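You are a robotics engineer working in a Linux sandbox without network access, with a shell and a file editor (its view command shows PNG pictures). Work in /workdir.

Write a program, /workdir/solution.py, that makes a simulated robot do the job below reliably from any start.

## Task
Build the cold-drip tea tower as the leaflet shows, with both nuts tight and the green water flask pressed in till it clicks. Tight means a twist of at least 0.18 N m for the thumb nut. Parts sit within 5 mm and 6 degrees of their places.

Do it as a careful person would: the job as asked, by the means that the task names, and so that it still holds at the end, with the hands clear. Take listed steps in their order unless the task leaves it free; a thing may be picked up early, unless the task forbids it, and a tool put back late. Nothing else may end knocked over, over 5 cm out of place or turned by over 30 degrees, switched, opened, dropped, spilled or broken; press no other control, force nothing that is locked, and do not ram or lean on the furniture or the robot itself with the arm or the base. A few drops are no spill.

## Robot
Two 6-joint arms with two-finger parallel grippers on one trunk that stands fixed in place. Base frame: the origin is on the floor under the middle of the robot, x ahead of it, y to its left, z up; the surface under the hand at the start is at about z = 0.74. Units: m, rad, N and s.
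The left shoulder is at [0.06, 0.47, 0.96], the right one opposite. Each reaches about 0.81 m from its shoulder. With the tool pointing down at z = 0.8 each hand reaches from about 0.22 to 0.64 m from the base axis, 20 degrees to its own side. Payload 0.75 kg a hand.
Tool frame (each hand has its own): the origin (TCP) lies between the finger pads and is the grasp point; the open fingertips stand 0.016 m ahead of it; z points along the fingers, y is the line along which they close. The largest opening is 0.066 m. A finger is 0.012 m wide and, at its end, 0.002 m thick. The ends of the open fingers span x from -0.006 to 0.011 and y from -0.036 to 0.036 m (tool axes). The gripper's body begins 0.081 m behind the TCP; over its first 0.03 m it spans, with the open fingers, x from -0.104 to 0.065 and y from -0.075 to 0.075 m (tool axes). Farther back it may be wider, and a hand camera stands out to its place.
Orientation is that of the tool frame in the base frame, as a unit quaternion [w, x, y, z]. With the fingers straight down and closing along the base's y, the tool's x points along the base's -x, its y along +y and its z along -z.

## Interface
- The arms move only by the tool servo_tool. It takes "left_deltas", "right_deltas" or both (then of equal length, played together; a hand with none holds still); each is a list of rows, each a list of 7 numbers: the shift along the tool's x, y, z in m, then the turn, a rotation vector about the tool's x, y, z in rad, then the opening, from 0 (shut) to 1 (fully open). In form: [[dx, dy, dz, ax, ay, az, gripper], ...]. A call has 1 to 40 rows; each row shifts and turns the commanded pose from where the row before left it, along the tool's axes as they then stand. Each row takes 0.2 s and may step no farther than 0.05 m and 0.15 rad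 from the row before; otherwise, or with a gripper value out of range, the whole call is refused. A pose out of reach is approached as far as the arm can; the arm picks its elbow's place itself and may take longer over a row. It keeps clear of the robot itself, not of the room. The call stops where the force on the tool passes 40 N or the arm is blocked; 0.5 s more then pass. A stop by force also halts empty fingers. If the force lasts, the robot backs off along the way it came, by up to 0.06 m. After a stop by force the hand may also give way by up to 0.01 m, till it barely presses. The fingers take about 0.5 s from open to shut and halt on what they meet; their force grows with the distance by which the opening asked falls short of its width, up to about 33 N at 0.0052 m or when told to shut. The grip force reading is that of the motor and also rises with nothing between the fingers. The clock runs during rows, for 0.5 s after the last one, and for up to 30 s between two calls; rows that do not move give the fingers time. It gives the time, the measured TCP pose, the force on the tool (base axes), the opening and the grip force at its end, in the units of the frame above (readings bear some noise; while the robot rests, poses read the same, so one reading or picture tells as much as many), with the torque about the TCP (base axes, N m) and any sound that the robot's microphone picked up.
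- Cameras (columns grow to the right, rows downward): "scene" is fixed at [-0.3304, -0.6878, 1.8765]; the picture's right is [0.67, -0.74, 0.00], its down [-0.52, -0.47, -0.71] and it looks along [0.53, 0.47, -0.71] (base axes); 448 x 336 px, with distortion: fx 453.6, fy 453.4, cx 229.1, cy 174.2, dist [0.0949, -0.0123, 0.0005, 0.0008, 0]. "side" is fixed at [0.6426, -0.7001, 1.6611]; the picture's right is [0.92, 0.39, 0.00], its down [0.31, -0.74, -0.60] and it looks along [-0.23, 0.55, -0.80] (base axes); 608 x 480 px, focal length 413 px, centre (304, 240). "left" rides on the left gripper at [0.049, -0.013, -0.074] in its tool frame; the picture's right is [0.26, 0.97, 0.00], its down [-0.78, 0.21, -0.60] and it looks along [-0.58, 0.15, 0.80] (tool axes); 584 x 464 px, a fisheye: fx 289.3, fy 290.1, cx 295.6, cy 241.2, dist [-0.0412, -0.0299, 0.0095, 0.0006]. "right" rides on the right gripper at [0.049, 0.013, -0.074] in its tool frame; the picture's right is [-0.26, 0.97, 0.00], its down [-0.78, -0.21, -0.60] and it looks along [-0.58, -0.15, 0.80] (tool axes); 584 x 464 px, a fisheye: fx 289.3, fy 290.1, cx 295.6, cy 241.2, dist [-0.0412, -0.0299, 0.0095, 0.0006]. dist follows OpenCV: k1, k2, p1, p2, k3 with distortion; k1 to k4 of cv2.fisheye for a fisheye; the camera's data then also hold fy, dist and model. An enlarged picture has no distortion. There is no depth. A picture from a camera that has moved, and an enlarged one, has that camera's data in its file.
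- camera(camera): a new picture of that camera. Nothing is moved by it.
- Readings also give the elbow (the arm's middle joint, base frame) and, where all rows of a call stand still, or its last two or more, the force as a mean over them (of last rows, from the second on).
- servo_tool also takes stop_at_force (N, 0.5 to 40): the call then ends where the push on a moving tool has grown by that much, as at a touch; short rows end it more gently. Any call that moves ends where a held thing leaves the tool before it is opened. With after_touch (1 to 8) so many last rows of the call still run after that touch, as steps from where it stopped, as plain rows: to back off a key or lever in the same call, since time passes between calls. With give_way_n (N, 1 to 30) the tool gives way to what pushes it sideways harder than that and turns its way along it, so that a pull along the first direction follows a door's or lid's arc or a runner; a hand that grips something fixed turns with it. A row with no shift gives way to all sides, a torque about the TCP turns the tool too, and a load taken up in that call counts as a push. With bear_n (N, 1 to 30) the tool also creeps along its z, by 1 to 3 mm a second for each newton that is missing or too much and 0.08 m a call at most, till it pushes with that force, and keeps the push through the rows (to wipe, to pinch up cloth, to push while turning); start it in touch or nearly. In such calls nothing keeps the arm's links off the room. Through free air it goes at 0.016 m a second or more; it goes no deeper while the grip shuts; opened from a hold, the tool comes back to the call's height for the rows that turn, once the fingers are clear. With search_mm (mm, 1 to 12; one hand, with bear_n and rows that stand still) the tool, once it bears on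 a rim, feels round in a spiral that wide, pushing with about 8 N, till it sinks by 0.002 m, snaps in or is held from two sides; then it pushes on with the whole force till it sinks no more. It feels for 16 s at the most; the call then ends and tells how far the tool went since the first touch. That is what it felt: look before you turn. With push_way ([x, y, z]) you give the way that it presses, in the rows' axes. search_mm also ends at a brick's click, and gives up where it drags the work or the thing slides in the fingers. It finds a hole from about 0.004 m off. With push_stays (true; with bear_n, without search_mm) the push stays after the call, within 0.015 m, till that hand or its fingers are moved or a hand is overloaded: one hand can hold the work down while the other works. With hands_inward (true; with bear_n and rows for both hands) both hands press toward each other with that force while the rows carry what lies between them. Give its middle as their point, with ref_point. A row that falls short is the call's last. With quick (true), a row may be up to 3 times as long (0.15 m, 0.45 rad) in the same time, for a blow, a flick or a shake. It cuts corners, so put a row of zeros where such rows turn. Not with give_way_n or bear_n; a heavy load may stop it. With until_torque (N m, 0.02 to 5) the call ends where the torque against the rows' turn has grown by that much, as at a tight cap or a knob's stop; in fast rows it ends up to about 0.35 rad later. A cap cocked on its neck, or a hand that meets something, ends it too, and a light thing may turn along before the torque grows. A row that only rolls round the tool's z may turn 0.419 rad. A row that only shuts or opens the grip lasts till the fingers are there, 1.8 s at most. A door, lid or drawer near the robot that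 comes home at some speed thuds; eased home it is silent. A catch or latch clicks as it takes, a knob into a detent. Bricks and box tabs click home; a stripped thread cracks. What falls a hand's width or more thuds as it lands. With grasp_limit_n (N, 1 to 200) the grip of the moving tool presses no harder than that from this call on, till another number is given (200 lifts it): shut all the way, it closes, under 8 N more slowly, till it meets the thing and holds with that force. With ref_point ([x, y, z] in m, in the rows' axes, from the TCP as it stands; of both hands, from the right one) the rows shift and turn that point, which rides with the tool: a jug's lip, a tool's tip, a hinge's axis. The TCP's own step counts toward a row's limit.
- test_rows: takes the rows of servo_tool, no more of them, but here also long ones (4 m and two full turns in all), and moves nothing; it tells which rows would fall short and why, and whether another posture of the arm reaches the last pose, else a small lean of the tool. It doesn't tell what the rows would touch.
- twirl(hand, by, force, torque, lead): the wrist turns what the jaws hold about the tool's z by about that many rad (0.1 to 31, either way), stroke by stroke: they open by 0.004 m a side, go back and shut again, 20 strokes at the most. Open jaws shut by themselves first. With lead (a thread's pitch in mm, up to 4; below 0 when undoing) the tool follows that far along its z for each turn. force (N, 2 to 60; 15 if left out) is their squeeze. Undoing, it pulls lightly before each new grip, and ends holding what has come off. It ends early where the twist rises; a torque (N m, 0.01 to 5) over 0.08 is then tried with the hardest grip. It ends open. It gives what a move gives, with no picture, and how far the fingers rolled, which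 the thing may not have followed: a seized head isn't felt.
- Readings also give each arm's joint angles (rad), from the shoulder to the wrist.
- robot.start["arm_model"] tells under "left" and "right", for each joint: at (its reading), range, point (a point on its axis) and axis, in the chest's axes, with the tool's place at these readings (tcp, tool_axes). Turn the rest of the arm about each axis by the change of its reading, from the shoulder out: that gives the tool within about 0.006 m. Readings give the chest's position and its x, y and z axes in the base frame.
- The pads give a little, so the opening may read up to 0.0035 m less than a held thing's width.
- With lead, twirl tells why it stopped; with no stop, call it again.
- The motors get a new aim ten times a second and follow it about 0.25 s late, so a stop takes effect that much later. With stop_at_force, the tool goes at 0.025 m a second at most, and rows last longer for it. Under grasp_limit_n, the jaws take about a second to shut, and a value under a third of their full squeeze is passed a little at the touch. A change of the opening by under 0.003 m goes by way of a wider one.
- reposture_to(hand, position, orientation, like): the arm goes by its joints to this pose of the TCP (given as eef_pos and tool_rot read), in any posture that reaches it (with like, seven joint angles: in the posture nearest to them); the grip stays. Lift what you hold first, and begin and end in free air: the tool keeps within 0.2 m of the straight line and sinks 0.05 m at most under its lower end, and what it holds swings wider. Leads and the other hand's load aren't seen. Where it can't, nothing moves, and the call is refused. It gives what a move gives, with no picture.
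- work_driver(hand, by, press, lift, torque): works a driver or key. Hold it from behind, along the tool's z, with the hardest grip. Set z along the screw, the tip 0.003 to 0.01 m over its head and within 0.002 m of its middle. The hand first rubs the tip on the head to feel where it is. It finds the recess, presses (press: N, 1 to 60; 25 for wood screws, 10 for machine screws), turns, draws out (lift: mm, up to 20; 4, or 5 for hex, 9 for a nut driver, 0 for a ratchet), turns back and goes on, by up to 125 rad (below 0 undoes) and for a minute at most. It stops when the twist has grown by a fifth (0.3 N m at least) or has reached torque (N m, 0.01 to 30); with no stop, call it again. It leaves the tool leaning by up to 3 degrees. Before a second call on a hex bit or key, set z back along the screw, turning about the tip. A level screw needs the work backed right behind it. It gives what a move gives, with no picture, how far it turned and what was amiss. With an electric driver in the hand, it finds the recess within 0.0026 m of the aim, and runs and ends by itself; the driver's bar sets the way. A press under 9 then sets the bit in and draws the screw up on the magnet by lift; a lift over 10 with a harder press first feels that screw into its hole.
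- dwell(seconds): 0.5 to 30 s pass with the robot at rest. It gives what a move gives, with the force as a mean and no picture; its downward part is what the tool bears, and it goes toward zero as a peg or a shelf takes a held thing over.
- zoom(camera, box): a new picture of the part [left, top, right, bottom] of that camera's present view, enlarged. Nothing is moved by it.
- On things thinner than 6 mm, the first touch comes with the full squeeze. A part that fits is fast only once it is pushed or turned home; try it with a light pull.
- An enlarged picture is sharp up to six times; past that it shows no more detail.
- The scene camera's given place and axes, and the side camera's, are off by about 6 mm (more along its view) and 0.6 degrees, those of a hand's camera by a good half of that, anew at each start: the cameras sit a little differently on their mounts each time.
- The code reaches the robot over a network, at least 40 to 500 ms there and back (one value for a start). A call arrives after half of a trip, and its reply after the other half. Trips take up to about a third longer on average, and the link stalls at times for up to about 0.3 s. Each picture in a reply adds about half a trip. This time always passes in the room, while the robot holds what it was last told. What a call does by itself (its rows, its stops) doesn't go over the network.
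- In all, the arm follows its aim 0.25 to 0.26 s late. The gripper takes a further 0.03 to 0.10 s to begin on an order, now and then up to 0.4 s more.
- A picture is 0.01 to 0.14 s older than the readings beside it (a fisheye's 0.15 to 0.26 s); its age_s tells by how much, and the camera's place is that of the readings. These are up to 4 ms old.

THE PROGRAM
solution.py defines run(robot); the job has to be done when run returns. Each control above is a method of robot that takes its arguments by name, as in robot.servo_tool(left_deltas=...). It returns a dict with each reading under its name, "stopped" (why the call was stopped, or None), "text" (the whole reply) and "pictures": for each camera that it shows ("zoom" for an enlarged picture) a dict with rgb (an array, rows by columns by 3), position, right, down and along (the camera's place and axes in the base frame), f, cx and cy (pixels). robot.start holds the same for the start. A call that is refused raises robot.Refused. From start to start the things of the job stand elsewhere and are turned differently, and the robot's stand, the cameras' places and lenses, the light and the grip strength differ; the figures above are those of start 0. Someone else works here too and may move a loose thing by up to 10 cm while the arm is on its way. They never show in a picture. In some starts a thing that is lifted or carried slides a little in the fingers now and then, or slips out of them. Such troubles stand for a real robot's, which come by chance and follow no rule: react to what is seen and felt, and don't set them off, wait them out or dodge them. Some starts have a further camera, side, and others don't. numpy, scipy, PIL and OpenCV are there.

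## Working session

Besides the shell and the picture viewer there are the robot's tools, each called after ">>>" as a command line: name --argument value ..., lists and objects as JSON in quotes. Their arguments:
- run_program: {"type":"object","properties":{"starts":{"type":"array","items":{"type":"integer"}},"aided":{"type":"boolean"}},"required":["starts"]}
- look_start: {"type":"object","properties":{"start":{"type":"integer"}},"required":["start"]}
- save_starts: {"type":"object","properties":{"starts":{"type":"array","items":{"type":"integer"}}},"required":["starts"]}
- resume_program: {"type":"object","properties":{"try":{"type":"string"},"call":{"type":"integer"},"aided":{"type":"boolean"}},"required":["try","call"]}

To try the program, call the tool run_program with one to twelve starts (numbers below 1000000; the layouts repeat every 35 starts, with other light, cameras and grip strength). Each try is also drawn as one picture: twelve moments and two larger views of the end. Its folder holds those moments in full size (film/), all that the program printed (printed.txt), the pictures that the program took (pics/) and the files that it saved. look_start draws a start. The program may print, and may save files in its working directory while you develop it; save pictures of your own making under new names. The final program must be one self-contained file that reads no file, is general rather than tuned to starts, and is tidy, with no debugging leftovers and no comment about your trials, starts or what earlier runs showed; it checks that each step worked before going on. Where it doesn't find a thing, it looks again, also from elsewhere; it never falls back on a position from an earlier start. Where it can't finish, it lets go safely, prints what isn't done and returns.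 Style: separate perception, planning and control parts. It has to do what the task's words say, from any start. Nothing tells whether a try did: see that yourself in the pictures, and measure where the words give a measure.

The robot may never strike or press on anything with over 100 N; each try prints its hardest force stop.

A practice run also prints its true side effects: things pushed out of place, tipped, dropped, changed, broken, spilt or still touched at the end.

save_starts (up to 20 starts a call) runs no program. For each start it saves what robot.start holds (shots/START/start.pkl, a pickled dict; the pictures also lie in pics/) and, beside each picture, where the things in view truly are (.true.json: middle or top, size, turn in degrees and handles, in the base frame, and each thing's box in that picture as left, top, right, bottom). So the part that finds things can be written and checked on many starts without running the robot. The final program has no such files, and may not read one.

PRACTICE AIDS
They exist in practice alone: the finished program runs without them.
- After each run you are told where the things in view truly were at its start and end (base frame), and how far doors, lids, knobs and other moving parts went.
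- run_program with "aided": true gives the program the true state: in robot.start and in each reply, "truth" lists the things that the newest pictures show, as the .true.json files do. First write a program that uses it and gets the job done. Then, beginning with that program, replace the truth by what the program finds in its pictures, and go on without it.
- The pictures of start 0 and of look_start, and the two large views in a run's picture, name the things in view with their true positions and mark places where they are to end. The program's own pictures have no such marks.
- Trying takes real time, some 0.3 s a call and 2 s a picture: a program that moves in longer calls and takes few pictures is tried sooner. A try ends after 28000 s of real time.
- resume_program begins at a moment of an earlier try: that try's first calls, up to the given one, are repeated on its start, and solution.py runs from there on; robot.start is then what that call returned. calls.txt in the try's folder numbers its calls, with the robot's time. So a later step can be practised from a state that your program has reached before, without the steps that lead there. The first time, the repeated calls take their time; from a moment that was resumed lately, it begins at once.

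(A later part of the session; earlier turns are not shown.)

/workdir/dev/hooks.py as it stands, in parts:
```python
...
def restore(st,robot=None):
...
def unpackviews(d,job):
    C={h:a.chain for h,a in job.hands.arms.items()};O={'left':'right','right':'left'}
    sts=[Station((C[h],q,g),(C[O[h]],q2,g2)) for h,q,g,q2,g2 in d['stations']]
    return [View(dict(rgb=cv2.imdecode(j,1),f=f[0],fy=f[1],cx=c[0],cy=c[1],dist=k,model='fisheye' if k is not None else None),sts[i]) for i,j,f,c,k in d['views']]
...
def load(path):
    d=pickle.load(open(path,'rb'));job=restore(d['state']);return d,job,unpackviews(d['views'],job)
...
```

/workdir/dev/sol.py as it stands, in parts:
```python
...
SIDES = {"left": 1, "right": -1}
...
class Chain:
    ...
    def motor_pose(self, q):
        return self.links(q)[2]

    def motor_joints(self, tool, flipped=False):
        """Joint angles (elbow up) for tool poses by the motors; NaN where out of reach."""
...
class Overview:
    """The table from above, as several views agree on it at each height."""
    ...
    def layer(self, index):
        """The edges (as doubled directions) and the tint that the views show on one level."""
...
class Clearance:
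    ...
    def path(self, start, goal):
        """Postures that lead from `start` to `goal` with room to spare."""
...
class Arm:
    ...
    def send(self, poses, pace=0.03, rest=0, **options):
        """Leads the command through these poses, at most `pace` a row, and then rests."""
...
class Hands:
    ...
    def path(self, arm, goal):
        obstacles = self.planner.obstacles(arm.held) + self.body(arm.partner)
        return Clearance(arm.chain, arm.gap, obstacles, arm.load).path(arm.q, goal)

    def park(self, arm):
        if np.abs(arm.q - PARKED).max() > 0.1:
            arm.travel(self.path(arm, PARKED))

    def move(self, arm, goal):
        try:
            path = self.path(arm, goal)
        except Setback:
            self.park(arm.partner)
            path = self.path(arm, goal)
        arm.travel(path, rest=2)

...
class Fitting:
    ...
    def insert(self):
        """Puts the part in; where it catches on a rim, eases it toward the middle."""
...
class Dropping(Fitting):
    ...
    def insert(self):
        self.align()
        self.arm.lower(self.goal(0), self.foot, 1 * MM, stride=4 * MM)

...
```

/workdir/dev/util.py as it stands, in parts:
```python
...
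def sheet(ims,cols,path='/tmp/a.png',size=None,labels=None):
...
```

```bash
cd /workdir; ./lg 024_start6 278 312 | cut -c1-150; ./lg 024_start14 | grep -E "plan|SETBACK" | cut -c1-150
```

```text
 278 434 confirm carafe True 0.89 [-0.5 0 -0 -0.3 -0.1 0] [647.2 173.6 782.6]
 279 435  nudge l [0 0 -22.4] went [-0.2 0.5 -21.8] F [0.4 -1.1 1.6] 1.7
 279 435 lower l miss [0.1 -0.3 -0.6 -0.1 -2.7 -1.9] F [-0.1 -1.2 1.6]
 280 436  nudge l [0 0 -12] went [-1.2 -0.6 -12.4] F [2 0.1 1.5] 1.9
 281 437  nudge l [1.4 0.4 -11.2] went [0.5 0.3 -12.7] F [-6.6 0.2 0.6] -0.8
 281 437 lower l miss [0.8 -0.3 1.4 -2.5 -13.9 1.7] F [-5.9 3 0.6]
 282 439 gap l (0, 200) 49.1
 283 440  nudge l [0 0 3] went [-0.6 -0.1 1.5] F [-5.8 0.1 -1.1] -2.3
 284 442  nudge l [0 0 46.5] went [1.4 0.3 30.9] F [0.3 0.6 -4] -4.0
 285 443  nudge l [0 0 15.6] went [0.8 -0.6 15] F [0.3 0.8 -4] -4.0
 286 450 travel r 2 dq [1.8 -27.2 -2.1 -6.8 4.1 -3]
 287 454 travel l 1 dq [0.2 10.4 -6.1 3.6 1.7 -3.7]
 289 455  nudge l [0 0 -15] went [-0 -0.9 -6.8] F [1 0.2 0.9] 1.1
 290 457  nudge l [0 0 -15] went [-1.1 -0.6 -14.6] F [1.3 -0.7 1.2] 1.5
 291 458  nudge l [0 0 -15] went [0.4 -0.4 -15.6] F [0.7 0.1 1] 1.2
 291 458 lower l miss [0.8 0.9 -0.3 18.5 -5.2 11.5] F [0.5 -0.5 1]
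 292 459  nudge l [0 0 -4] went [-0.2 -0.3 -4.6] F [1.5 0.4 -1] -0.7
 293 460  nudge l [0 0 -4] went [0.1 -0.3 -3.4] F [1.4 0.9 1.2] 1.5
 294 461  nudge l [0 0 -4] went [0.7 -0.5 -0.5] F [0.1 -0.3 3.1] 3.1
 295 462  nudge l [0 0 -4] went [1.2 -0.2 -0.3] F [-2.9 1.7 8.9] 8.1
 295 462 lower l miss [0.8 3.2 -9.6 33 -9 8.9] F [-0.3 3.4 8.9]
 296 463  nudge l [0 0 5.7] went [-0.1 0.5 0.5] F [-1.3 -2 -2.5] -2.7
 297 464 gap l (0.066,) 66.0
 298 465  nudge l [0 0 3] went [-0.6 -0.1 0.5] F [-1.8 -0.2 -2] -2.4
 299 467 TEXT servo_tool None ['heard: thud, thud']
 299 467  nudge l [0 0 47.5] went [1.3 0.3 44.2] F [-0.4 0.2 -2.3] -2.4
 300 467 confirm carafe False 0.19 [0 0 0 0 0 0] [296.9 -28.7 782.5]
 300 467 SETBACK make the glass carafe isn't where it was left
 301 469 gap l (0.066,) 66.0
 302 470 gap l (0.066,) 66.0
 303 475 travel l 1 dq [-3.3 -25.4 8.1 -5.2 -6.6 0.1]
 304 480 travel r 1 dq [-1.4 27.7 -17.1 1.4 9.7 1.2]
 306 483 travel r 1 dq [-2.1 -16.6 17.7 -1.7 -6 6.3]
 308 489 travel l 1 dq [-2.2 14 -7.5 1 -6.3 -1.7]
 310 492 travel l 1 dq [1.4 0 -0.5 4.7 0.2 -2.8]
 312 498 travel r 1 dq [9 -21 12.6 -5.5 -2.9 6.8]
 52 91 plan fit post l c1.3 t-20 at [507 226 758] q[-0.4 1.1 0.9 -0.2 1.5 -0.5] > l c1.5 t70 at [565 -13 864] q[-1 1.1 0.8 1.4 0.9 -1.8]
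 324 362 SETBACK make the post doesn't go in
 355 423 plan set down post l c1.0 t0 at [507 223 760] q[-0.5 0.8 1.3 -0 1 -0.6] > l c0.6 t0 at [308 48 760] q[-1 0.8 1.4 0 0.9 0.7]
 379 462 SETBACK make the post isn't where it was left
 393 504 plan fit post r c0.9 t20 at [308 52 761] q[1.1 0.8 1.3 0 0.6 -0.2] > r c0.7 t-70 at [563 -13 858] q[1 1 1 -1.6 0.9 -1.2]
 607 701 SETBACK make the post doesn't go in
 626 726 plan fit post r c0.8 t10 at [310 57 761] q[1.1 1 1.1 -0.1 0.9 -0.1] > r c1.1 t-80 at [563 -13 857] q[1 1.1 1 -1.8 0.9 -1]
 829 907 SETBACK make the post doesn't go in
 848 932 plan fit post r c1.4 t31 at [311 55 761] q[1.1 0.8 1.5 0.1 0.3 -0.3] > r c0.7 t-60 at [563 -13 860] q[1 1 1 -1.3 0.8 -1.5]
 914 1003 plan fit post l c1.2 t-10 at [504 181 760] q[-0.5 1 1 -0.1 1.3 -0.6] > l c0.6 t80 at [563 123 810] q[-0.9 1 1.5 -1.1 -1.1 0.5]
 970 1072 plan fit carafe l c0.3 t-60 at [635 507 819] q[0.3 0.8 1.4 -1.4 0.9 -1.1] > l c0.6 t-60 at [563 55 844] q[-0.9 0.9 1.2 1.3 0.7 1.2]
1024 1145 plan fit funnel l c0.4 t-40 at [391 450 759] q[-0.1 0.8 1.6 0 1.4 -0.1] > l c1.0 t-40 at [564 55 861] q[-0.8 0.9 0.9 0.7 0.9 1.9]
1080 1210 plan set down squar r c1.0 t30 at [529 -94 761] q[0.8 0.9 1.2 -0.7 0.7 1.2] > r c1.1 t30 at [326 91 761] q[1 1 1.1 0.5 0.7 -1]
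1107 1259 plan fit squar l c1.1 t55 at [306 251 759] q[-0.3 0.6 2.5 1.2 -1 -0.2] > l c0.5 t55 at [571 138 899] q[-0.3 0.8 1.1 -1.1 1 1.6]
1175 1343 plan fit chamber l c0.1 t-60 at [433 325 800] q[-0.8 0.7 1.8 1.1 1.2 0.5] > l c0.4 t-60 at [563 55 937] q[-0.9 0.8 1.1 1.2 0.8 1.5]
1229 1407 plan fit sieve l c0.3 t-60 at [552 353 799] q[-0.6 0.8 1.7 1.4 1 0.7] > l c0.7 t-60 at [561 55 963] q[-0.9 0.7 1.1 1.1 0.8 1.5]
1285 1470 plan fit ball l c0.7 t40 at [346 4 764] q[-0.8 0.9 1.4 -0.9 0.9 1.8] > l c1.1 t40 at [568 57 982] q[-0.7 0.7 1 0.2 0.8 -0.4]
1324 1526 plan fit spreader r c0.7 t60 at [445 -334 762] q[0.4 0.7 2.5 0.1 -1.1 -0] > r c1.8 t60 at [570 47 978] q[0.7 1 0.6 0.8 0.8 -1]
1372 1587 plan set down round r c0.8 t10 at [572 -180 761] q[0.6 1 1 -0.2 1 0.7] > r c0.7 t10 at [291 50 761] q[1.1 0.9 1.2 0 0.9 -0.4]
1397 1626 SETBACK make the round-holed shelf isn't where it was left
1447 1742 SETBACK do the round-holed shelf is nowhere to be seen
1495 1843 SETBACK do the round-holed shelf is nowhere to be seen
1541 1941 SETBACK do the round-holed shelf is nowhere to be seen
1583 2029 SETBACK do the round-holed shelf is nowhere to be seen
1629 2128 SETBACK do the round-holed shelf is nowhere to be seen
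1675 2222 SETBACK do the round-holed shelf is nowhere to be seen
1723 2314 SETBACK do the round-holed shelf is nowhere to be seen
```

```bash
cd /workdir; ls runs/024_start6/pics | sed -n '44,75p' | tr '\n' ' '; sed -n '286,301p' runs/024_start6/calls.txt | cut -c1-100; ./lg 024_start14 1380 1397 | cut -c1-150;  ./lg 024_start14 54 135 | cut -c1-190
```

```text
050_right.png 052_right.json 052_right.png 055_right.json 055_right.png 057_right.json 057_right.png 060_right.json 060_right.png 062_right.json 062_right.png 065_right.json 065_right.png 068_left.json 068_left.png 079_left.json 079_left.png 095_left.json 095_left.png 101_right.json 101_right.png 104_right.json 104_right.png 106_right.json 106_right.png 110_left.json 110_left.png 113_left.json 113_left.png 117_right.json 117_right.png 131_right.json 286 449.6 s servo_tool
287 453.5 s servo_tool
288 453.7 s camera
289 455.4 s servo_tool
290 456.6 s servo_tool
291 457.8 s servo_tool
292 458.8 s servo_tool
293 459.8 s servo_tool
294 460.8 s servo_tool
295 461.8 s servo_tool
296 463.1 s servo_tool
297 464.3 s servo_tool
298 465.3 s servo_tool
299 467.2 s servo_tool
300 467.5 s camera
301 468.7 s servo_tool
1380 1605  nudge r [-0.5 -0.7 -3.5] went [-0.3 -0 -4.4] F [1.3 -0.6 1.2] 1.6
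1380 1605 lower r miss [0.2 -0.6 0.9 -2.5 19.3 -1] F [1.4 0.2 1.2]
1381 1607 gap r (0, 200) 55.0
1382 1608  nudge r [0 0 3] went [-0.6 -0.1 1.8] F [-7.2 0 1] -1.4
1383 1609  nudge r [0 0 38.4] went [-6 1.4 21.2] F [-1.4 -0.4 -3.6] -4.0
1384 1610  nudge r [0 0 17.1] went [1.1 -0.4 16.5] F [-0.7 0.3 -3] -3.2
1385 1615 travel r 2 dq [2.1 8.2 -1.4 -3.2 1.3 6.7]
1387 1616  nudge r [2.7 -0.5 -15] [23.3 -11.4 -3.8] went [3.6 -0.3 -12.9] F [0.6 -0.2 1.7] 1.9
1388 1618  nudge r [0 0 -15] went [-1.3 -0.3 -16.9] F [-2.5 0.6 0.8] -0.0
1388 1618 lower r miss [0.1 0.3 0.3 2.9 -1.7 0.1] F [-1.6 -2 0.8]
1389 1619  nudge r [0 0 -4] went [-0 -0 -3.9] F [-1.4 -0.2 0.1] -0.4
1390 1620  nudge r [0 0 -4] went [0.5 -0.1 -1.8] F [-8 0.9 1.5] -1.3
1391 1620  nudge r [0 0 -4] went [2.4 -0.1 -0.7] F [-7.9 0.4 6.7] 4.0
1391 1620 lower r miss [-1.3 -2.2 -11.3 -0.6 -0.9 1.3] F [-3.6 -7 6.7]
1392 1621  nudge r [0 0 2.4] went [0.3 0.1 0.5] F [-4.4 0.9 0.5] -1.0
1393 1623 TEXT servo_tool None ['heard: thud, thud']
1393 1623 gap r (0.066,) 66.1
1394 1624  nudge r [0 0 3] went [0.6 -0.2 2.9] F [-5.4 0.2 -0.7] -2.5
1395 1625  nudge r [0 0 37.1] went [-3.9 0.4 24.1] F [-0.8 0.2 -2.4] -2.6
1396 1626  nudge r [0 0 13] went [0.7 -0.9 12.7] F [-0.7 0.3 -2.3] -2.5
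1397 1626 confirm round False 0.30 [0 0 0 0 0 0] [291.2 49.1 746]
1397 1626 SETBACK make the round-holed shelf isn't where it was left
 54 126 confirm post True 0.88 [0.4 0.8 -0 -0.1 -0.1 -2] [527.9 227.3 750.9]
 55 127  nudge l [2.7 6 0] went [2.8 6 0.3] F [-7.7 0.2 1.8] -0.6
 56 128  nudge l [0 0 -14.6] went [0.4 0.4 -13.5] F [0 -0.5 1.5] 1.5
 56 128 lower l miss [-0.6 -0.2 -1.1 -8 -5.6 -1.6] F [-0.2 -0.5 1.5]
 57 129  nudge l [-0.5 -0.4 -12] went [-0.5 0.1 -12.2] F [-0.3 0.2 1] 0.9
 58 130  nudge l [0 0 -12] went [-0.1 -0 -12.6] F [-6.9 -0.3 0.8] -1.9
 59 131  nudge l [0 0 -2.3] went [1.1 -0.1 -1] F [-0.6 0.8 0.9] 0.6
 60 132  nudge l [-1 -0.4 -1.3] went [-0.8 -0.1 -0.6] F [2.4 -0.2 0.4] 1.4
 60 132 lower l miss [-0.3 -0.2 -0.7 -10.2 -14.8 2.8] F [2.1 -1.2 0.4]
 61 133 gap l (0, 200) 21.3
 62 134  nudge l [0 0 3] went [0.3 0.2 3.9] F [-5.7 0.1 -0.5] -2.7
 63 136  nudge l [0 0 47.2] went [-2.2 0.2 37.1] F [5.5 -0.4 -1.8] -0.0
 64 137  nudge l [0 0 10.1] went [-0.4 -0.3 9] F [-0.6 -0.7 -3.3] -3.5
 65 142 travel l 3 dq [-6.1 29.6 -42.2 -23.2 15.8 20.7]
 66 146 travel r 1 dq [0.5 14.9 -7.4 2.3 1.9 -7]
 70 147 measure post 0.76 change [-0.2 0.7 0.9 -1.6 1.3 39] off seat [-2.1 -2.4 42 1.9 -4.7 33.2] true [578 -22 925] y-90.0 t0
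 71 152  nudge l [-0.8 3.1 0] [-1.9 4.7 -33.2] went [-3.1 5.4 -9.5] F [9.3 -0.3 -1.7] -0.9
 72 153  nudge l [2.2 -2.3 0] went [-0.5 0.7 -3.3] F [4.9 -0.2 -1.3] -0.8
 73 154  nudge l [2.8 -2.9 0] went [2.4 -3.8 1.2] F [-2.6 0.1 -0.4] -0.6
 74 155  nudge l [0.4 0.8 -1.5] went [1.2 -0.1 0.6] F [-0.6 -0.7 -1.3] -1.4
 75 156  nudge l [-0.8 0.9 -2.1] went [-1.1 0.5 -2.4] F [4.2 -1 -1.8] -1.4
 75 156 lower l miss [0.5 -0.1 0.3 5.8 9 -3.1] F [1.5 -4.1 -1.8]
 79 156 measure post 0.81 change [0.4 0.1 -0.4 -0.7 0.1 -0.4] off seat [-0.1 0.1 28.2 -7.3 -8.4 2.4] true [579 -18 912] y-92.0 t1
 80 159  nudge l [0 0 -2.5] went [-1.2 0.6 -3] F [3.7 -0.3 -1.2] -0.8
 81 160  nudge l [1.3 -0.6 0] went [3.6 -0.5 8] F [-5.7 -0.8 -0.1] -0.6
 82 161  nudge l [-2.3 -0 0] went [-1.6 0 -2.1] F [7.3 -0 -2.9] -2.2
 83 162  nudge l [-0.7 -0.1 -2.5] went [-0.3 0.4 -1.2] F [7 -0.3 -3.1] -2.4
 84 163  nudge l [-0.4 -0.5 -2.5] went [-0.5 -0.2 -2.4] F [7.4 -0.4 -2.6] -1.9
 85 164  nudge l [0 -0.3 -2.5] went [-0.9 -0.1 -3.9] F [5.4 0.5 -1.6] -1.0
 86 165  nudge l [0.9 -0.2 -1.6] went [0.2 0 -1.8] F [5.3 -0.3 1.1] 1.7
 87 166  nudge l [0.7 -0.2 0] went [-0.1 -0.1 -0.1] F [-4.6 -1.3 0.5] -0.0
 88 167  nudge l [0.8 -0.1 0] went [-0.1 0 0.1] F [-3.9 -0.2 0.3] -0.1
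 89 168  nudge l [0.9 -0.1 0] went [3.3 -0.6 3.9] F [-4 0.1 -0.1] -0.5
 90 169  nudge l [-2.4 0.5 0] went [-1.9 -0.1 1.1] F [8 -0.8 -3.5] -2.7
 91 170  nudge l [-0.5 0.5 -2.5] went [-0.8 0.6 -2.2] F [8.8 -0.3 -4.4] -3.5
 92 171  nudge l [0.3 -0.1 -2.5] went [0.2 0.5 -2.2] F [5.8 -2.3 0] 0.6
 92 171 lower l miss [-0.4 -0.3 -0.3 42.6 46.7 3.5] F [1.3 -6.1 0]
 93 172  nudge l [0 0 -3] went [0.4 0.4 -0.2] F [4.5 -1.9 1.4] 1.8
 94 172  nudge l [0 0 -3] went [0.6 0.6 -0.1] F [4.3 -1.4 3.5] 3.9
 94 172 lower l miss [-1.8 -0 -30.1 54.7 67.8 9.5] F [1.2 -4.4 3.5]
 98 173 measure post 0.83 change [-1.6 0.2 -0.3 2.5 19.7 27.3] off seat [0 0.4 21.6 -50.5 -48.4 17.5] true [574 -11 905] y-92.0 t4
 99 176  nudge l [0 0 3] went [-0.8 0.5 -0.1] F [2.9 0.5 0.4] 0.7
 100 177  nudge l [0 0 10.1] went [-0.9 0.1 0.2] F [9.9 -1.5 -2.2] -1.2
 101 178  nudge l [0 0 9.9] went [-1.5 -0.4 0.9] F [11 0 -5] -3.8
 102 179  nudge l [0 0 9] went [-0.4 -0.4 5.7] F [1.8 0 -3.5] -3.3
 106 180 measure post 0.80 change [4.6 -2.1 -0.3 -20.7 -34.1 -66.4] off seat [-1.4 3.8 28.1 -47.3 -47.1 -48.1] true [573 -9 912] y-92.0 t4
 107 182  nudge l [3.9 -0.9 0] [47.3 47.1 48.1] went [8 0.8 14.7] F [-6.7 0.4 0.2] -0.3
 108 183  nudge l [-4 -1.8 0] [13.6 22 -0.7] went [-2.6 -3 1.4] F [-3.3 -0.6 -0.7] -1.0
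 109 184  nudge l [-1.4 1.2 -8] went [-2.6 0.6 -9] F [5.7 0.6 -1.4] -0.9
 110 185  nudge l [1.2 0.6 -6.3] [8.7 -4.3 -12.6] went [0.9 0.3 -4.3] F [2.3 0.6 -0.7] -0.5
 111 186  nudge l [0 0 -1.9] went [0.9 0.5 2] F [-5.1 0.1 -0.4] -0.9
 112 187  nudge l [-0.6 -0.2 -3.9] went [-0.2 0.4 -3.1] F [3.5 0.2 -0.4] -0.1
 112 187 lower l miss [-0.7 -0.1 -0.8 9.7 8.2 -1.7] F [2.1 -2.8 -0.4]
 116 188 measure post 0.82 change [-0.3 0.5 0.2 1.5 8.3 71.2] off seat [0.2 0.8 29.6 -6.7 -0.5 72.6] true [580 -18 913] y-90.0 t0
 117 191  nudge l [0.5 -0.6 0] [6.7 0.5 -72.6] went [-1.3 -1.1 -9.9] F [10.2 0.9 -5.5] -4.4
 118 192  nudge l [1.8 0.4 0] [0.1 -10 -12.1] went [0.9 0.4 0.2] F [4.1 -0.6 -7] -6.6
 119 193  nudge l [0.9 0 0] went [0.5 0.2 -0.1] F [7.4 -0.8 -3.9] -3.1
 119 193 lower l miss [0.1 -0.4 9.2 5.7 7.1 2.8] F [3.4 -6.6 -3.9]
 123 194 measure post 0.85 change [-0.1 0.1 -0.4 7.1 -0.4 -32.3] off seat [-0.2 0.5 19.4 1.7 -8 -35.6] true [580 -18 903] y-93.0 t0
 124 196  nudge l [0 0 3] went [-0.4 -0.4 0.5] F [7.4 -0.3 -6.8] -6.0
 125 197  nudge l [0 0 16.1] went [-0.9 -0.9 0.5] F [6.4 0.3 -6.5] -5.8
 126 198  nudge l [0 0 15.6] went [4.2 -0.6 32] F [0.2 0.2 -1.8] -1.8
 127 199  nudge l [-0.8 1.3 -8] [-16.3 3.6 48.4] went [1.1 2 4.9] F [-6.7 1 0] -0.4
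 128 200  nudge l [-1.9 -0.7 -8] [21.7 10.6 -3.9] went [-2 -0.2 -6.9] F [-6.9 0 0.4] -0.1
 129 201  nudge l [0.1 -0.5 -8] went [-0.8 0.1 -6.6] F [-7.8 -0.2 -0.1] -0.7
 130 202  nudge l [0.9 -0.6 -8] went [0.2 -0.3 -8] F [-4.7 0.2 -0.2] -0.6
 131 203  nudge l [0.7 -0.3 -6.8] went [0.1 -0.3 -8.4] F [-7.1 0.9 0.4] -0.3
 131 203 lower l miss [0.3 -0.5 1.6 -9.4 2.4 -4.8] F [-3.2 6.4 0.4]
 135 204 measure post 0.81 change [4.8 -1.9 0.5 -13.7 -29.6 20.2] off seat [4.5 -1.6 28 -4.6 -32.4 24.6] true [580 -20 911] y-90.0 t2
```

```bash
cd /workdir; cat > solution.py <<'EOF'
import sys; sys.path.insert(0,'/workdir/dev')
import hooks
from hooks import *
def body(job):
    H=job.hands;out=[]
    for side,arm in H.arms.items():
        H.park(arm.partner);m=SIDES[side]
        for k,(q2,q3,q5) in enumerate([(-.1,1.9,1.2),(.5,1.6,.6),(.95,.85,.5),(.5,.8,1.)]):
            q=np.array([-m*1.05,q2,q3,0,q5,0]);H.move(arm,q);c=arm.chain.motor_joints(arm.command)
            for s in [.5,1,.75,.5,.25,0,-.25,-.5,-.75,-1,-.75,-.5,-.25,0,.25,.5,.75,1]:
                d=c+s*np.array([.012,.06,-.05,0,-.01,0])
                arm.send([arm.chain.motor_pose(d)],.015);out.append((side,k,d,arm.q.copy(),arm.force,arm.moment))
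    pickle.dump(out,open('out.pkl','wb'))
def run(robot): hooks.run(robot,None,body)
EOF
cat > /tmp/s6.py <<'EOF'
from hooks import *
import glob
ims=[]
for s in (6,14,1,9):
    d,job,views=load(glob.glob(f'runs/024_start{s}/m/*stock*')[0])
    ck=restore(pickle.load(open(f'runs/024_start{s}/ck/{d["state"]["calls"]}.pkl','rb')));views=unpackviews(d['views'],ck)
    o=Overview(views,(.1,-.85),(1,.85));t=np.float32(o.layer(0)[1]);rgb=np.exp(np.dstack([t[...,0]+t[...,2],t[...,2],t[...,1]+t[...,2]]))*150
    im=np.uint8(np.clip(rgb,0,255))
    for x in np.arange(.2,1,.1): im[int((x-.1)/o.CELL),::6]=255,0,0
    for y in np.arange(-.8,.85,.1): im[::6,int((y+.85)/o.CELL)]=255,0,0
    ims.append(np.ascontiguousarray(im[::-1,::-1]))
util.sheet(ims,2,size=900)
EOF
./p /tmp/s6.py
```

```text
(no output)
```

View /tmp/a.png

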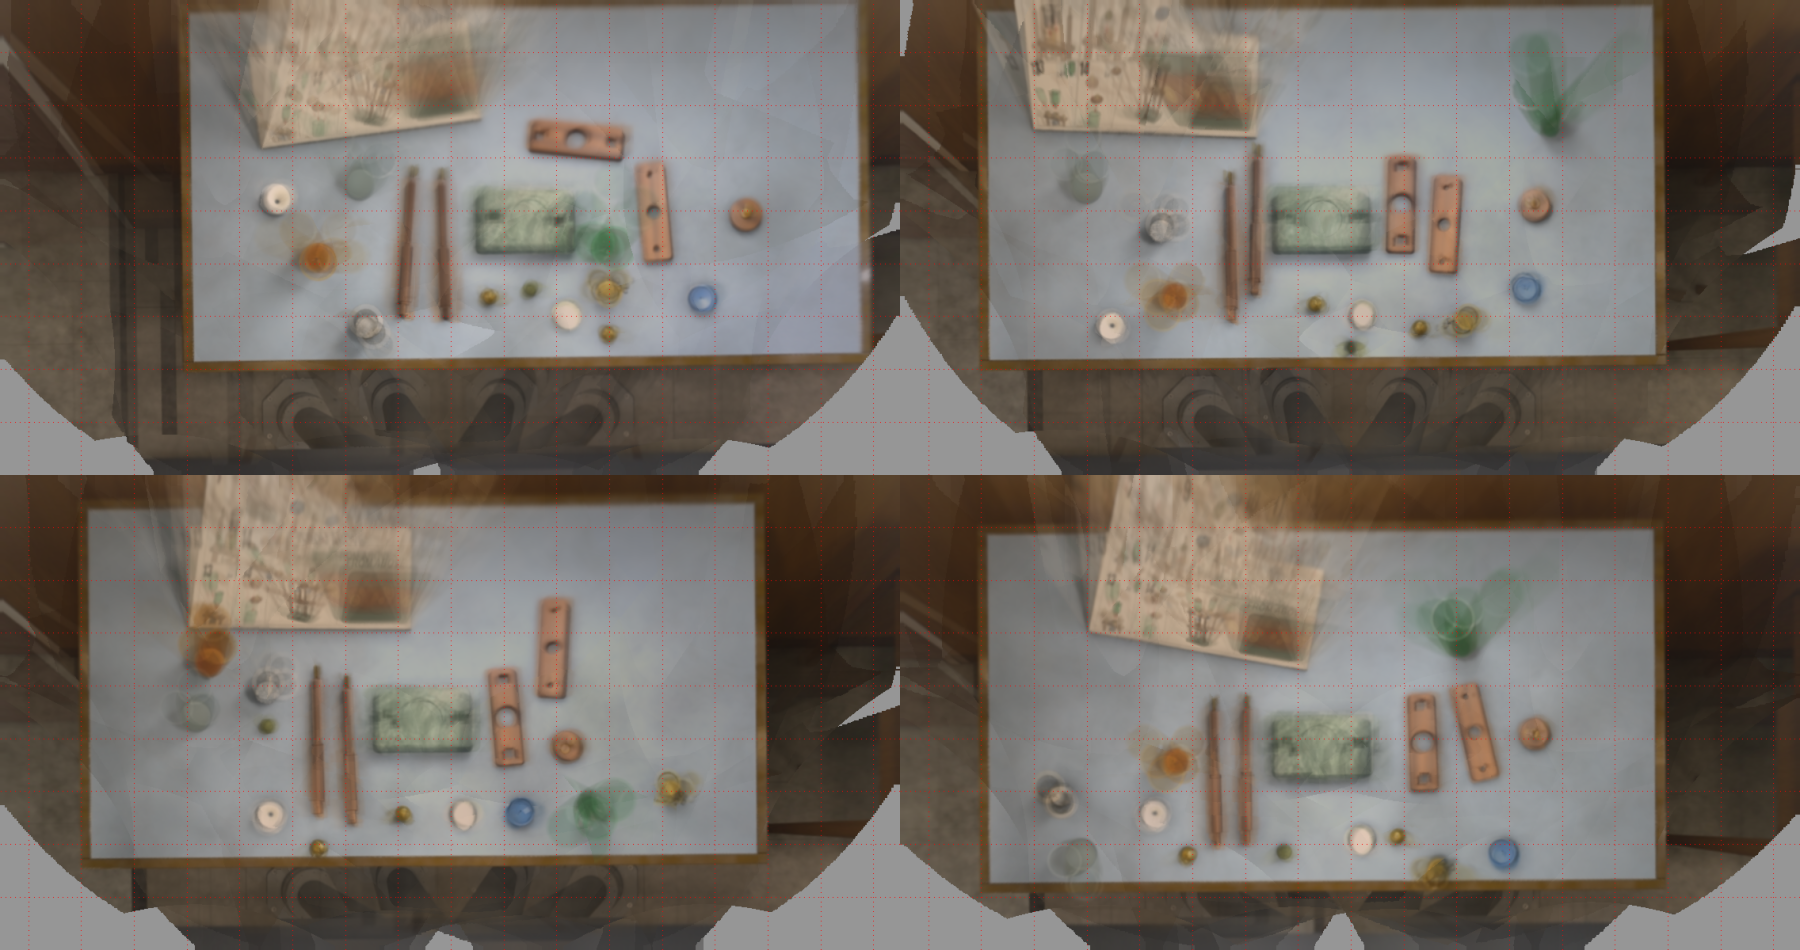

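>>> run_program --starts '[14,6,12,1]' --aided true

```text
start 14: the program ran to its end; ended at 167 s after 156 calls; force stops 0; side effects: none; picture: runs/025_start14/film.png
truly, at the start (base frame, m): tower post middle [0.587, 0.175, 0.751], turned -91.0 degrees; tower post middle [0.538, 0.222, 0.751], turned -89.0 degrees; square-holed shelf middle [0.615, -0.101, 0.746], turned -2.0 degrees; round-holed shelf middle [0.577, -0.185, 0.746], turned -4.0 degrees; glass carafe middle [0.653, 0.495, 0.782], turned 136.0 degrees; china funnel middle [0.394, 0.447, 0.75], turned -12.0 degrees; leaf chamber middle [0.448, 0.329, 0.777], turned -143.0 degrees; tall sieve middle [0.57, 0.355, 0.769], turned 164.0 degrees; rolled tea ball middle [0.352, -0.003, 0.754], turned -95.0 degrees; drip spreader middle [0.458, -0.335, 0.748], turned 137.0 degrees; brass dripper middle [0.398, -0.21, 0.76], turned -170.0 degrees; walnut lid middle [0.61, -0.356, 0.753], turned -69.0 degrees; thumb nut middle [0.385, -0.135, 0.753], turned 179.0 degrees; thumb nut middle [0.43, 0.063, 0.753], turned 133.0 degrees; green water flask middle [0.758, -0.385, 0.784], turned 58.0 degrees; tiny dish middle [0.41, -0.025, 0.746], turned -90.0 degrees
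truly, at the end (base frame, m): tower post middle [0.587, 0.175, 0.751], turned -91.0 degrees; tower post middle [0.538, 0.222, 0.751], turned -89.0 degrees; square-holed shelf middle [0.615, -0.101, 0.746], turned -2.0 degrees; round-holed shelf middle [0.577, -0.185, 0.746], turned -4.0 degrees; glass carafe middle [0.653, 0.495, 0.782], turned 136.0 degrees; china funnel middle [0.394, 0.447, 0.75], turned -12.0 degrees; leaf chamber middle [0.448, 0.329, 0.777], turned -143.0 degrees; tall sieve middle [0.57, 0.355, 0.769], turned 164.0 degrees; rolled tea ball middle [0.352, -0.003, 0.754], turned -95.0 degrees; drip spreader middle [0.458, -0.335, 0.748], turned 137.0 degrees; brass dripper middle [0.398, -0.21, 0.76], turned -170.0 degrees; walnut lid middle [0.61, -0.356, 0.753], turned -69.0 degrees; thumb nut middle [0.385, -0.135, 0.753], turned 179.0 degrees; thumb nut middle [0.43, 0.063, 0.753], turned 133.0 degrees; green water flask middle [0.758, -0.385, 0.784], turned 58.0 degrees; tiny dish middle [0.41, -0.025, 0.746], turned -90.0 degrees

start 6: the program ran to its end; ended at 174 s after 156 calls; force stops 0; side effects: none; picture: runs/025_start6/film.png
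truly, at the start (base frame, m): tower post middle [0.542, 0.005, 0.751], turned -89.0 degrees; tower post middle [0.547, 0.073, 0.751], turned -95.0 degrees; square-holed shelf middle [0.733, -0.249, 0.746], turned -97.0 degrees; round-holed shelf middle [0.597, -0.395, 0.746], turned 4.0 degrees; glass carafe middle [0.659, 0.163, 0.782], turned 67.0 degrees; china funnel middle [0.628, 0.319, 0.75], turned 22.0 degrees; leaf chamber middle [0.522, 0.246, 0.777], turned 90.0 degrees; tall sieve middle [0.393, 0.152, 0.769], turned 114.0 degrees; rolled tea ball middle [0.457, -0.158, 0.754], turned -41.0 degrees; drip spreader middle [0.439, -0.482, 0.748], turned -103.0 degrees; brass dripper middle [0.459, -0.306, 0.76], turned 5.0 degrees; walnut lid middle [0.59, -0.565, 0.753], turned -136.0 degrees; thumb nut middle [0.443, -0.081, 0.753], turned -33.0 degrees; thumb nut middle [0.375, -0.303, 0.753], turned 114.0 degrees; green water flask middle [0.534, -0.302, 0.784], turned -3.0 degrees; tiny dish middle [0.41, -0.225, 0.746], turned -90.0 degrees
truly, at the end (base frame, m): tower post middle [0.542, 0.005, 0.751], turned -89.0 degrees; tower post middle [0.547, 0.073, 0.751], turned -95.0 degrees; square-holed shelf middle [0.733, -0.249, 0.746], turned -97.0 degrees; round-holed shelf middle [0.597, -0.395, 0.746], turned 4.0 degrees; glass carafe middle [0.659, 0.163, 0.782], turned 67.0 degrees; china funnel middle [0.628, 0.319, 0.75], turned 22.0 degrees; leaf chamber middle [0.522, 0.246, 0.777], turned 90.0 degrees; tall sieve middle [0.393, 0.152, 0.769], turned 114.0 degrees; rolled tea ball middle [0.457, -0.158, 0.754], turned -41.0 degrees; drip spreader middle [0.439, -0.482, 0.748], turned -103.0 degrees; brass dripper middle [0.459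, -0.306, 0.76], turned 5.0 degrees; walnut lid middle [0.59, -0.565, 0.753], turned -136.0 degrees; thumb nut middle [0.443, -0.081, 0.753], turned -33.0 degrees; thumb nut middle [0.375, -0.303, 0.753], turned 114.0 degrees; green water flask middle [0.534, -0.302, 0.784], turned -3.0 degrees

start 12: the program ran to its end; ended at 144 s after 156 calls; force stops 0; side effects: none; picture: runs/025_start12/film.png
truly, at the start (base frame, m): tower post middle [0.441, 0.09, 0.751], turned -92.0 degrees; tower post middle [0.442, 0.152, 0.751], turned -92.0 degrees; square-holed shelf middle [0.441, -0.219, 0.746], turned -8.0 degrees; round-holed shelf middle [0.666, -0.319, 0.746], turned -2.0 degrees; glass carafe middle [0.575, 0.23, 0.782], turned 151.0 degrees; china funnel middle [0.524, 0.36, 0.75], turned -11.0 degrees; leaf chamber middle [0.314, 0.234, 0.777], turned -116.0 degrees; tall sieve middle [0.35, 0.368, 0.769], turned -74.0 degrees; rolled tea ball middle [0.608, -0.119, 0.754], turned 166.0 degrees; drip spreader middle [0.287, -0.245, 0.748], turned -104.0 degrees; brass dripper middle [0.383, -0.429, 0.76], turned 11.0 degrees; walnut lid middle [0.519, -0.446, 0.753], turned 31.0 degrees; thumb nut middle [0.38, 0.026, 0.753], turned 85.0 degrees; thumb nut middle [0.305, 0.019, 0.753], turned -164.0 degrees; green water flask middle [0.66, -0.428, 0.784], turned -151.0 degrees; tiny dish middle [0.31, -0.125, 0.746], turned -90.0 degrees
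truly, at the end (base frame, m): tower post middle [0.441, 0.09, 0.751], turned -92.0 degrees; tower post middle [0.442, 0.152, 0.751], turned -92.0 degrees; square-holed shelf middle [0.441, -0.219, 0.746], turned -8.0 degrees; round-holed shelf middle [0.666, -0.319, 0.746], turned -2.0 degrees; glass carafe middle [0.575, 0.23, 0.782], turned 151.0 degrees; china funnel middle [0.524, 0.36, 0.75], turned -11.0 degrees; leaf chamber middle [0.314, 0.234, 0.777], turned -116.0 degrees; tall sieve middle [0.35, 0.368, 0.769], turned -74.0 degrees; rolled tea ball middle [0.608, -0.119, 0.754], turned 166.0 degrees; drip spreader middle [0.287, -0.245, 0.748], turned -104.0 degrees; brass dripper middle [0.383, -0.429, 0.76], turned 11.0 degrees; walnut lid middle [0.519, -0.446, 0.753], turned 31.0 degrees; thumb nut middle [0.38, 0.026, 0.753], turned 85.0 degrees; thumb nut middle [0.305, 0.019, 0.753], turned -164.0 degrees; green water flask middle [0.66, -0.428, 0.784], turned -151.0 degrees; marble plinth middle [0.48, -0.05, 0.755], turned -90.0 degrees

start 1: the program ran to its end; ended at 148 s after 156 calls; force stops 0; side effects: none; picture: runs/025_start1/film.png
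truly, at the start (base frame, m): tower post middle [0.48, 0.19, 0.751], turned -87.0 degrees; tower post middle [0.498, 0.249, 0.751], turned -89.0 degrees; square-holed shelf middle [0.539, -0.108, 0.746], turned 4.0 degrees; round-holed shelf middle [0.666, -0.199, 0.746], turned 177.0 degrees; glass carafe middle [0.546, 0.479, 0.782], turned -41.0 degrees; china funnel middle [0.362, 0.338, 0.75], turned 178.0 degrees; leaf chamber middle [0.643, 0.454, 0.777], turned 40.0 degrees; tall sieve middle [0.59, 0.346, 0.769], turned -173.0 degrees; rolled tea ball middle [0.527, 0.344, 0.754], turned -114.0 degrees; drip spreader middle [0.364, -0.134, 0.748], turned -43.0 degrees; brass dripper middle [0.403, -0.417, 0.76], turned -38.0 degrees; walnut lid middle [0.485, -0.223, 0.753], turned -105.0 degrees; thumb nut middle [0.299, 0.25, 0.753], turned -64.0 degrees; thumb nut middle [0.361, 0.091, 0.753], turned 171.0 degrees; green water flask middle [0.376, -0.261, 0.784], turned 90.0 degrees; tiny dish middle [0.36, -0.025, 0.746], turned -90.0 degrees
truly, at the end (base frame, m): tower post middle [0.48, 0.19, 0.751], turned -87.0 degrees; tower post middle [0.498, 0.249, 0.751], turned -89.0 degrees; square-holed shelf middle [0.539, -0.108, 0.746], turned 4.0 degrees; round-holed shelf middle [0.666, -0.199, 0.746], turned 177.0 degrees; glass carafe middle [0.546, 0.479, 0.782], turned -41.0 degrees; china funnel middle [0.362, 0.338, 0.75], turned 178.0 degrees; leaf chamber middle [0.643, 0.454, 0.777], turned 40.0 degrees; tall sieve middle [0.59, 0.346, 0.769], turned -173.0 degrees; rolled tea ball middle [0.527, 0.344, 0.754], turned -114.0 degrees; drip spreader middle [0.364, -0.134, 0.748], turned -43.0 degrees; brass dripper middle [0.403, -0.417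, 0.76], turned -38.0 degrees; walnut lid middle [0.485, -0.223, 0.753], turned -105.0 degrees; thumb nut middle [0.299, 0.25, 0.753], turned -64.0 degrees; thumb nut middle [0.361, 0.091, 0.753], turned 171.0 degrees; green water flask middle [0.376, -0.261, 0.784], turned 90.0 degrees; tiny dish middle [0.36, -0.025, 0.746], turned -90.0 degrees
```

```bash
cd /workdir; ls; wc -l src/*.py; cat p; cat lg; ls dev; ls runs | tail -20; free -m; df -h . | tail -1
```

```text
dev
lg
p
pics
runs
shots
solution.py
src
start0
   230 src/10_geometry.py
   251 src/15_shapes.py
   151 src/20_parts.py
   239 src/30_camera.py
   280 src/35_edges.py
   168 src/40_scene.py
   491 src/50_plan.py
   241 src/60_control.py
   155 src/65_hands.py
   382 src/70_job.py
  2588 total
#!/bin/sh
rm -f /tmp/a.png; sh /workdir/dev/build.sh
OMP_NUM_THREADS=1 OPENBLAS_NUM_THREADS=1 PYTHONPATH=$PYTHONPATH:/workdir/dev exec python "$@"
#!/bin/sh
# lg run [from [to]] : compact log
awk -v a=${2:-0} -v b=${3:-99999} '$1+0>=a&&$1+0<=b||$1+0==0' /workdir/runs/$1*/log.txt | sed 's/  */ /g; s/\[ /[/g; s/ \]/]/g; s/\. / /g; s/\.\]/]/g' | cut -c1-200
X_004_start0.npy
X_004_start16.npy
X_004_start6.npy
__pycache__
ba0.py
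ba_004_start0.pkl
ba_004_start16.pkl
ba_004_start6.pkl
build.sh
dims.py
draw.py
ed.py
fit0.py
fit1.py
hooks.py
kin0.py
lay.py
lib0.py
load5.py
meas.py
offline.py
old.py
set12.pkl
set17.pkl
set18.pkl
show.py
sol.py
util.py
zc.py
016_start12
017_start12
018_start12
019_start12
020_start12
021_start12
022_start12
023_start12
024_start0
024_start1
024_start14
024_start17
024_start3
024_start5
024_start6
024_start9
025_start1
025_start12
025_start14
025_start6
               total        used        free      shared  buff/cache   available
Mem:            3984         371        3175          13         679        3613
Swap:              0           0           0
/dev/vda        252G  3.9G   78G   5% /
```

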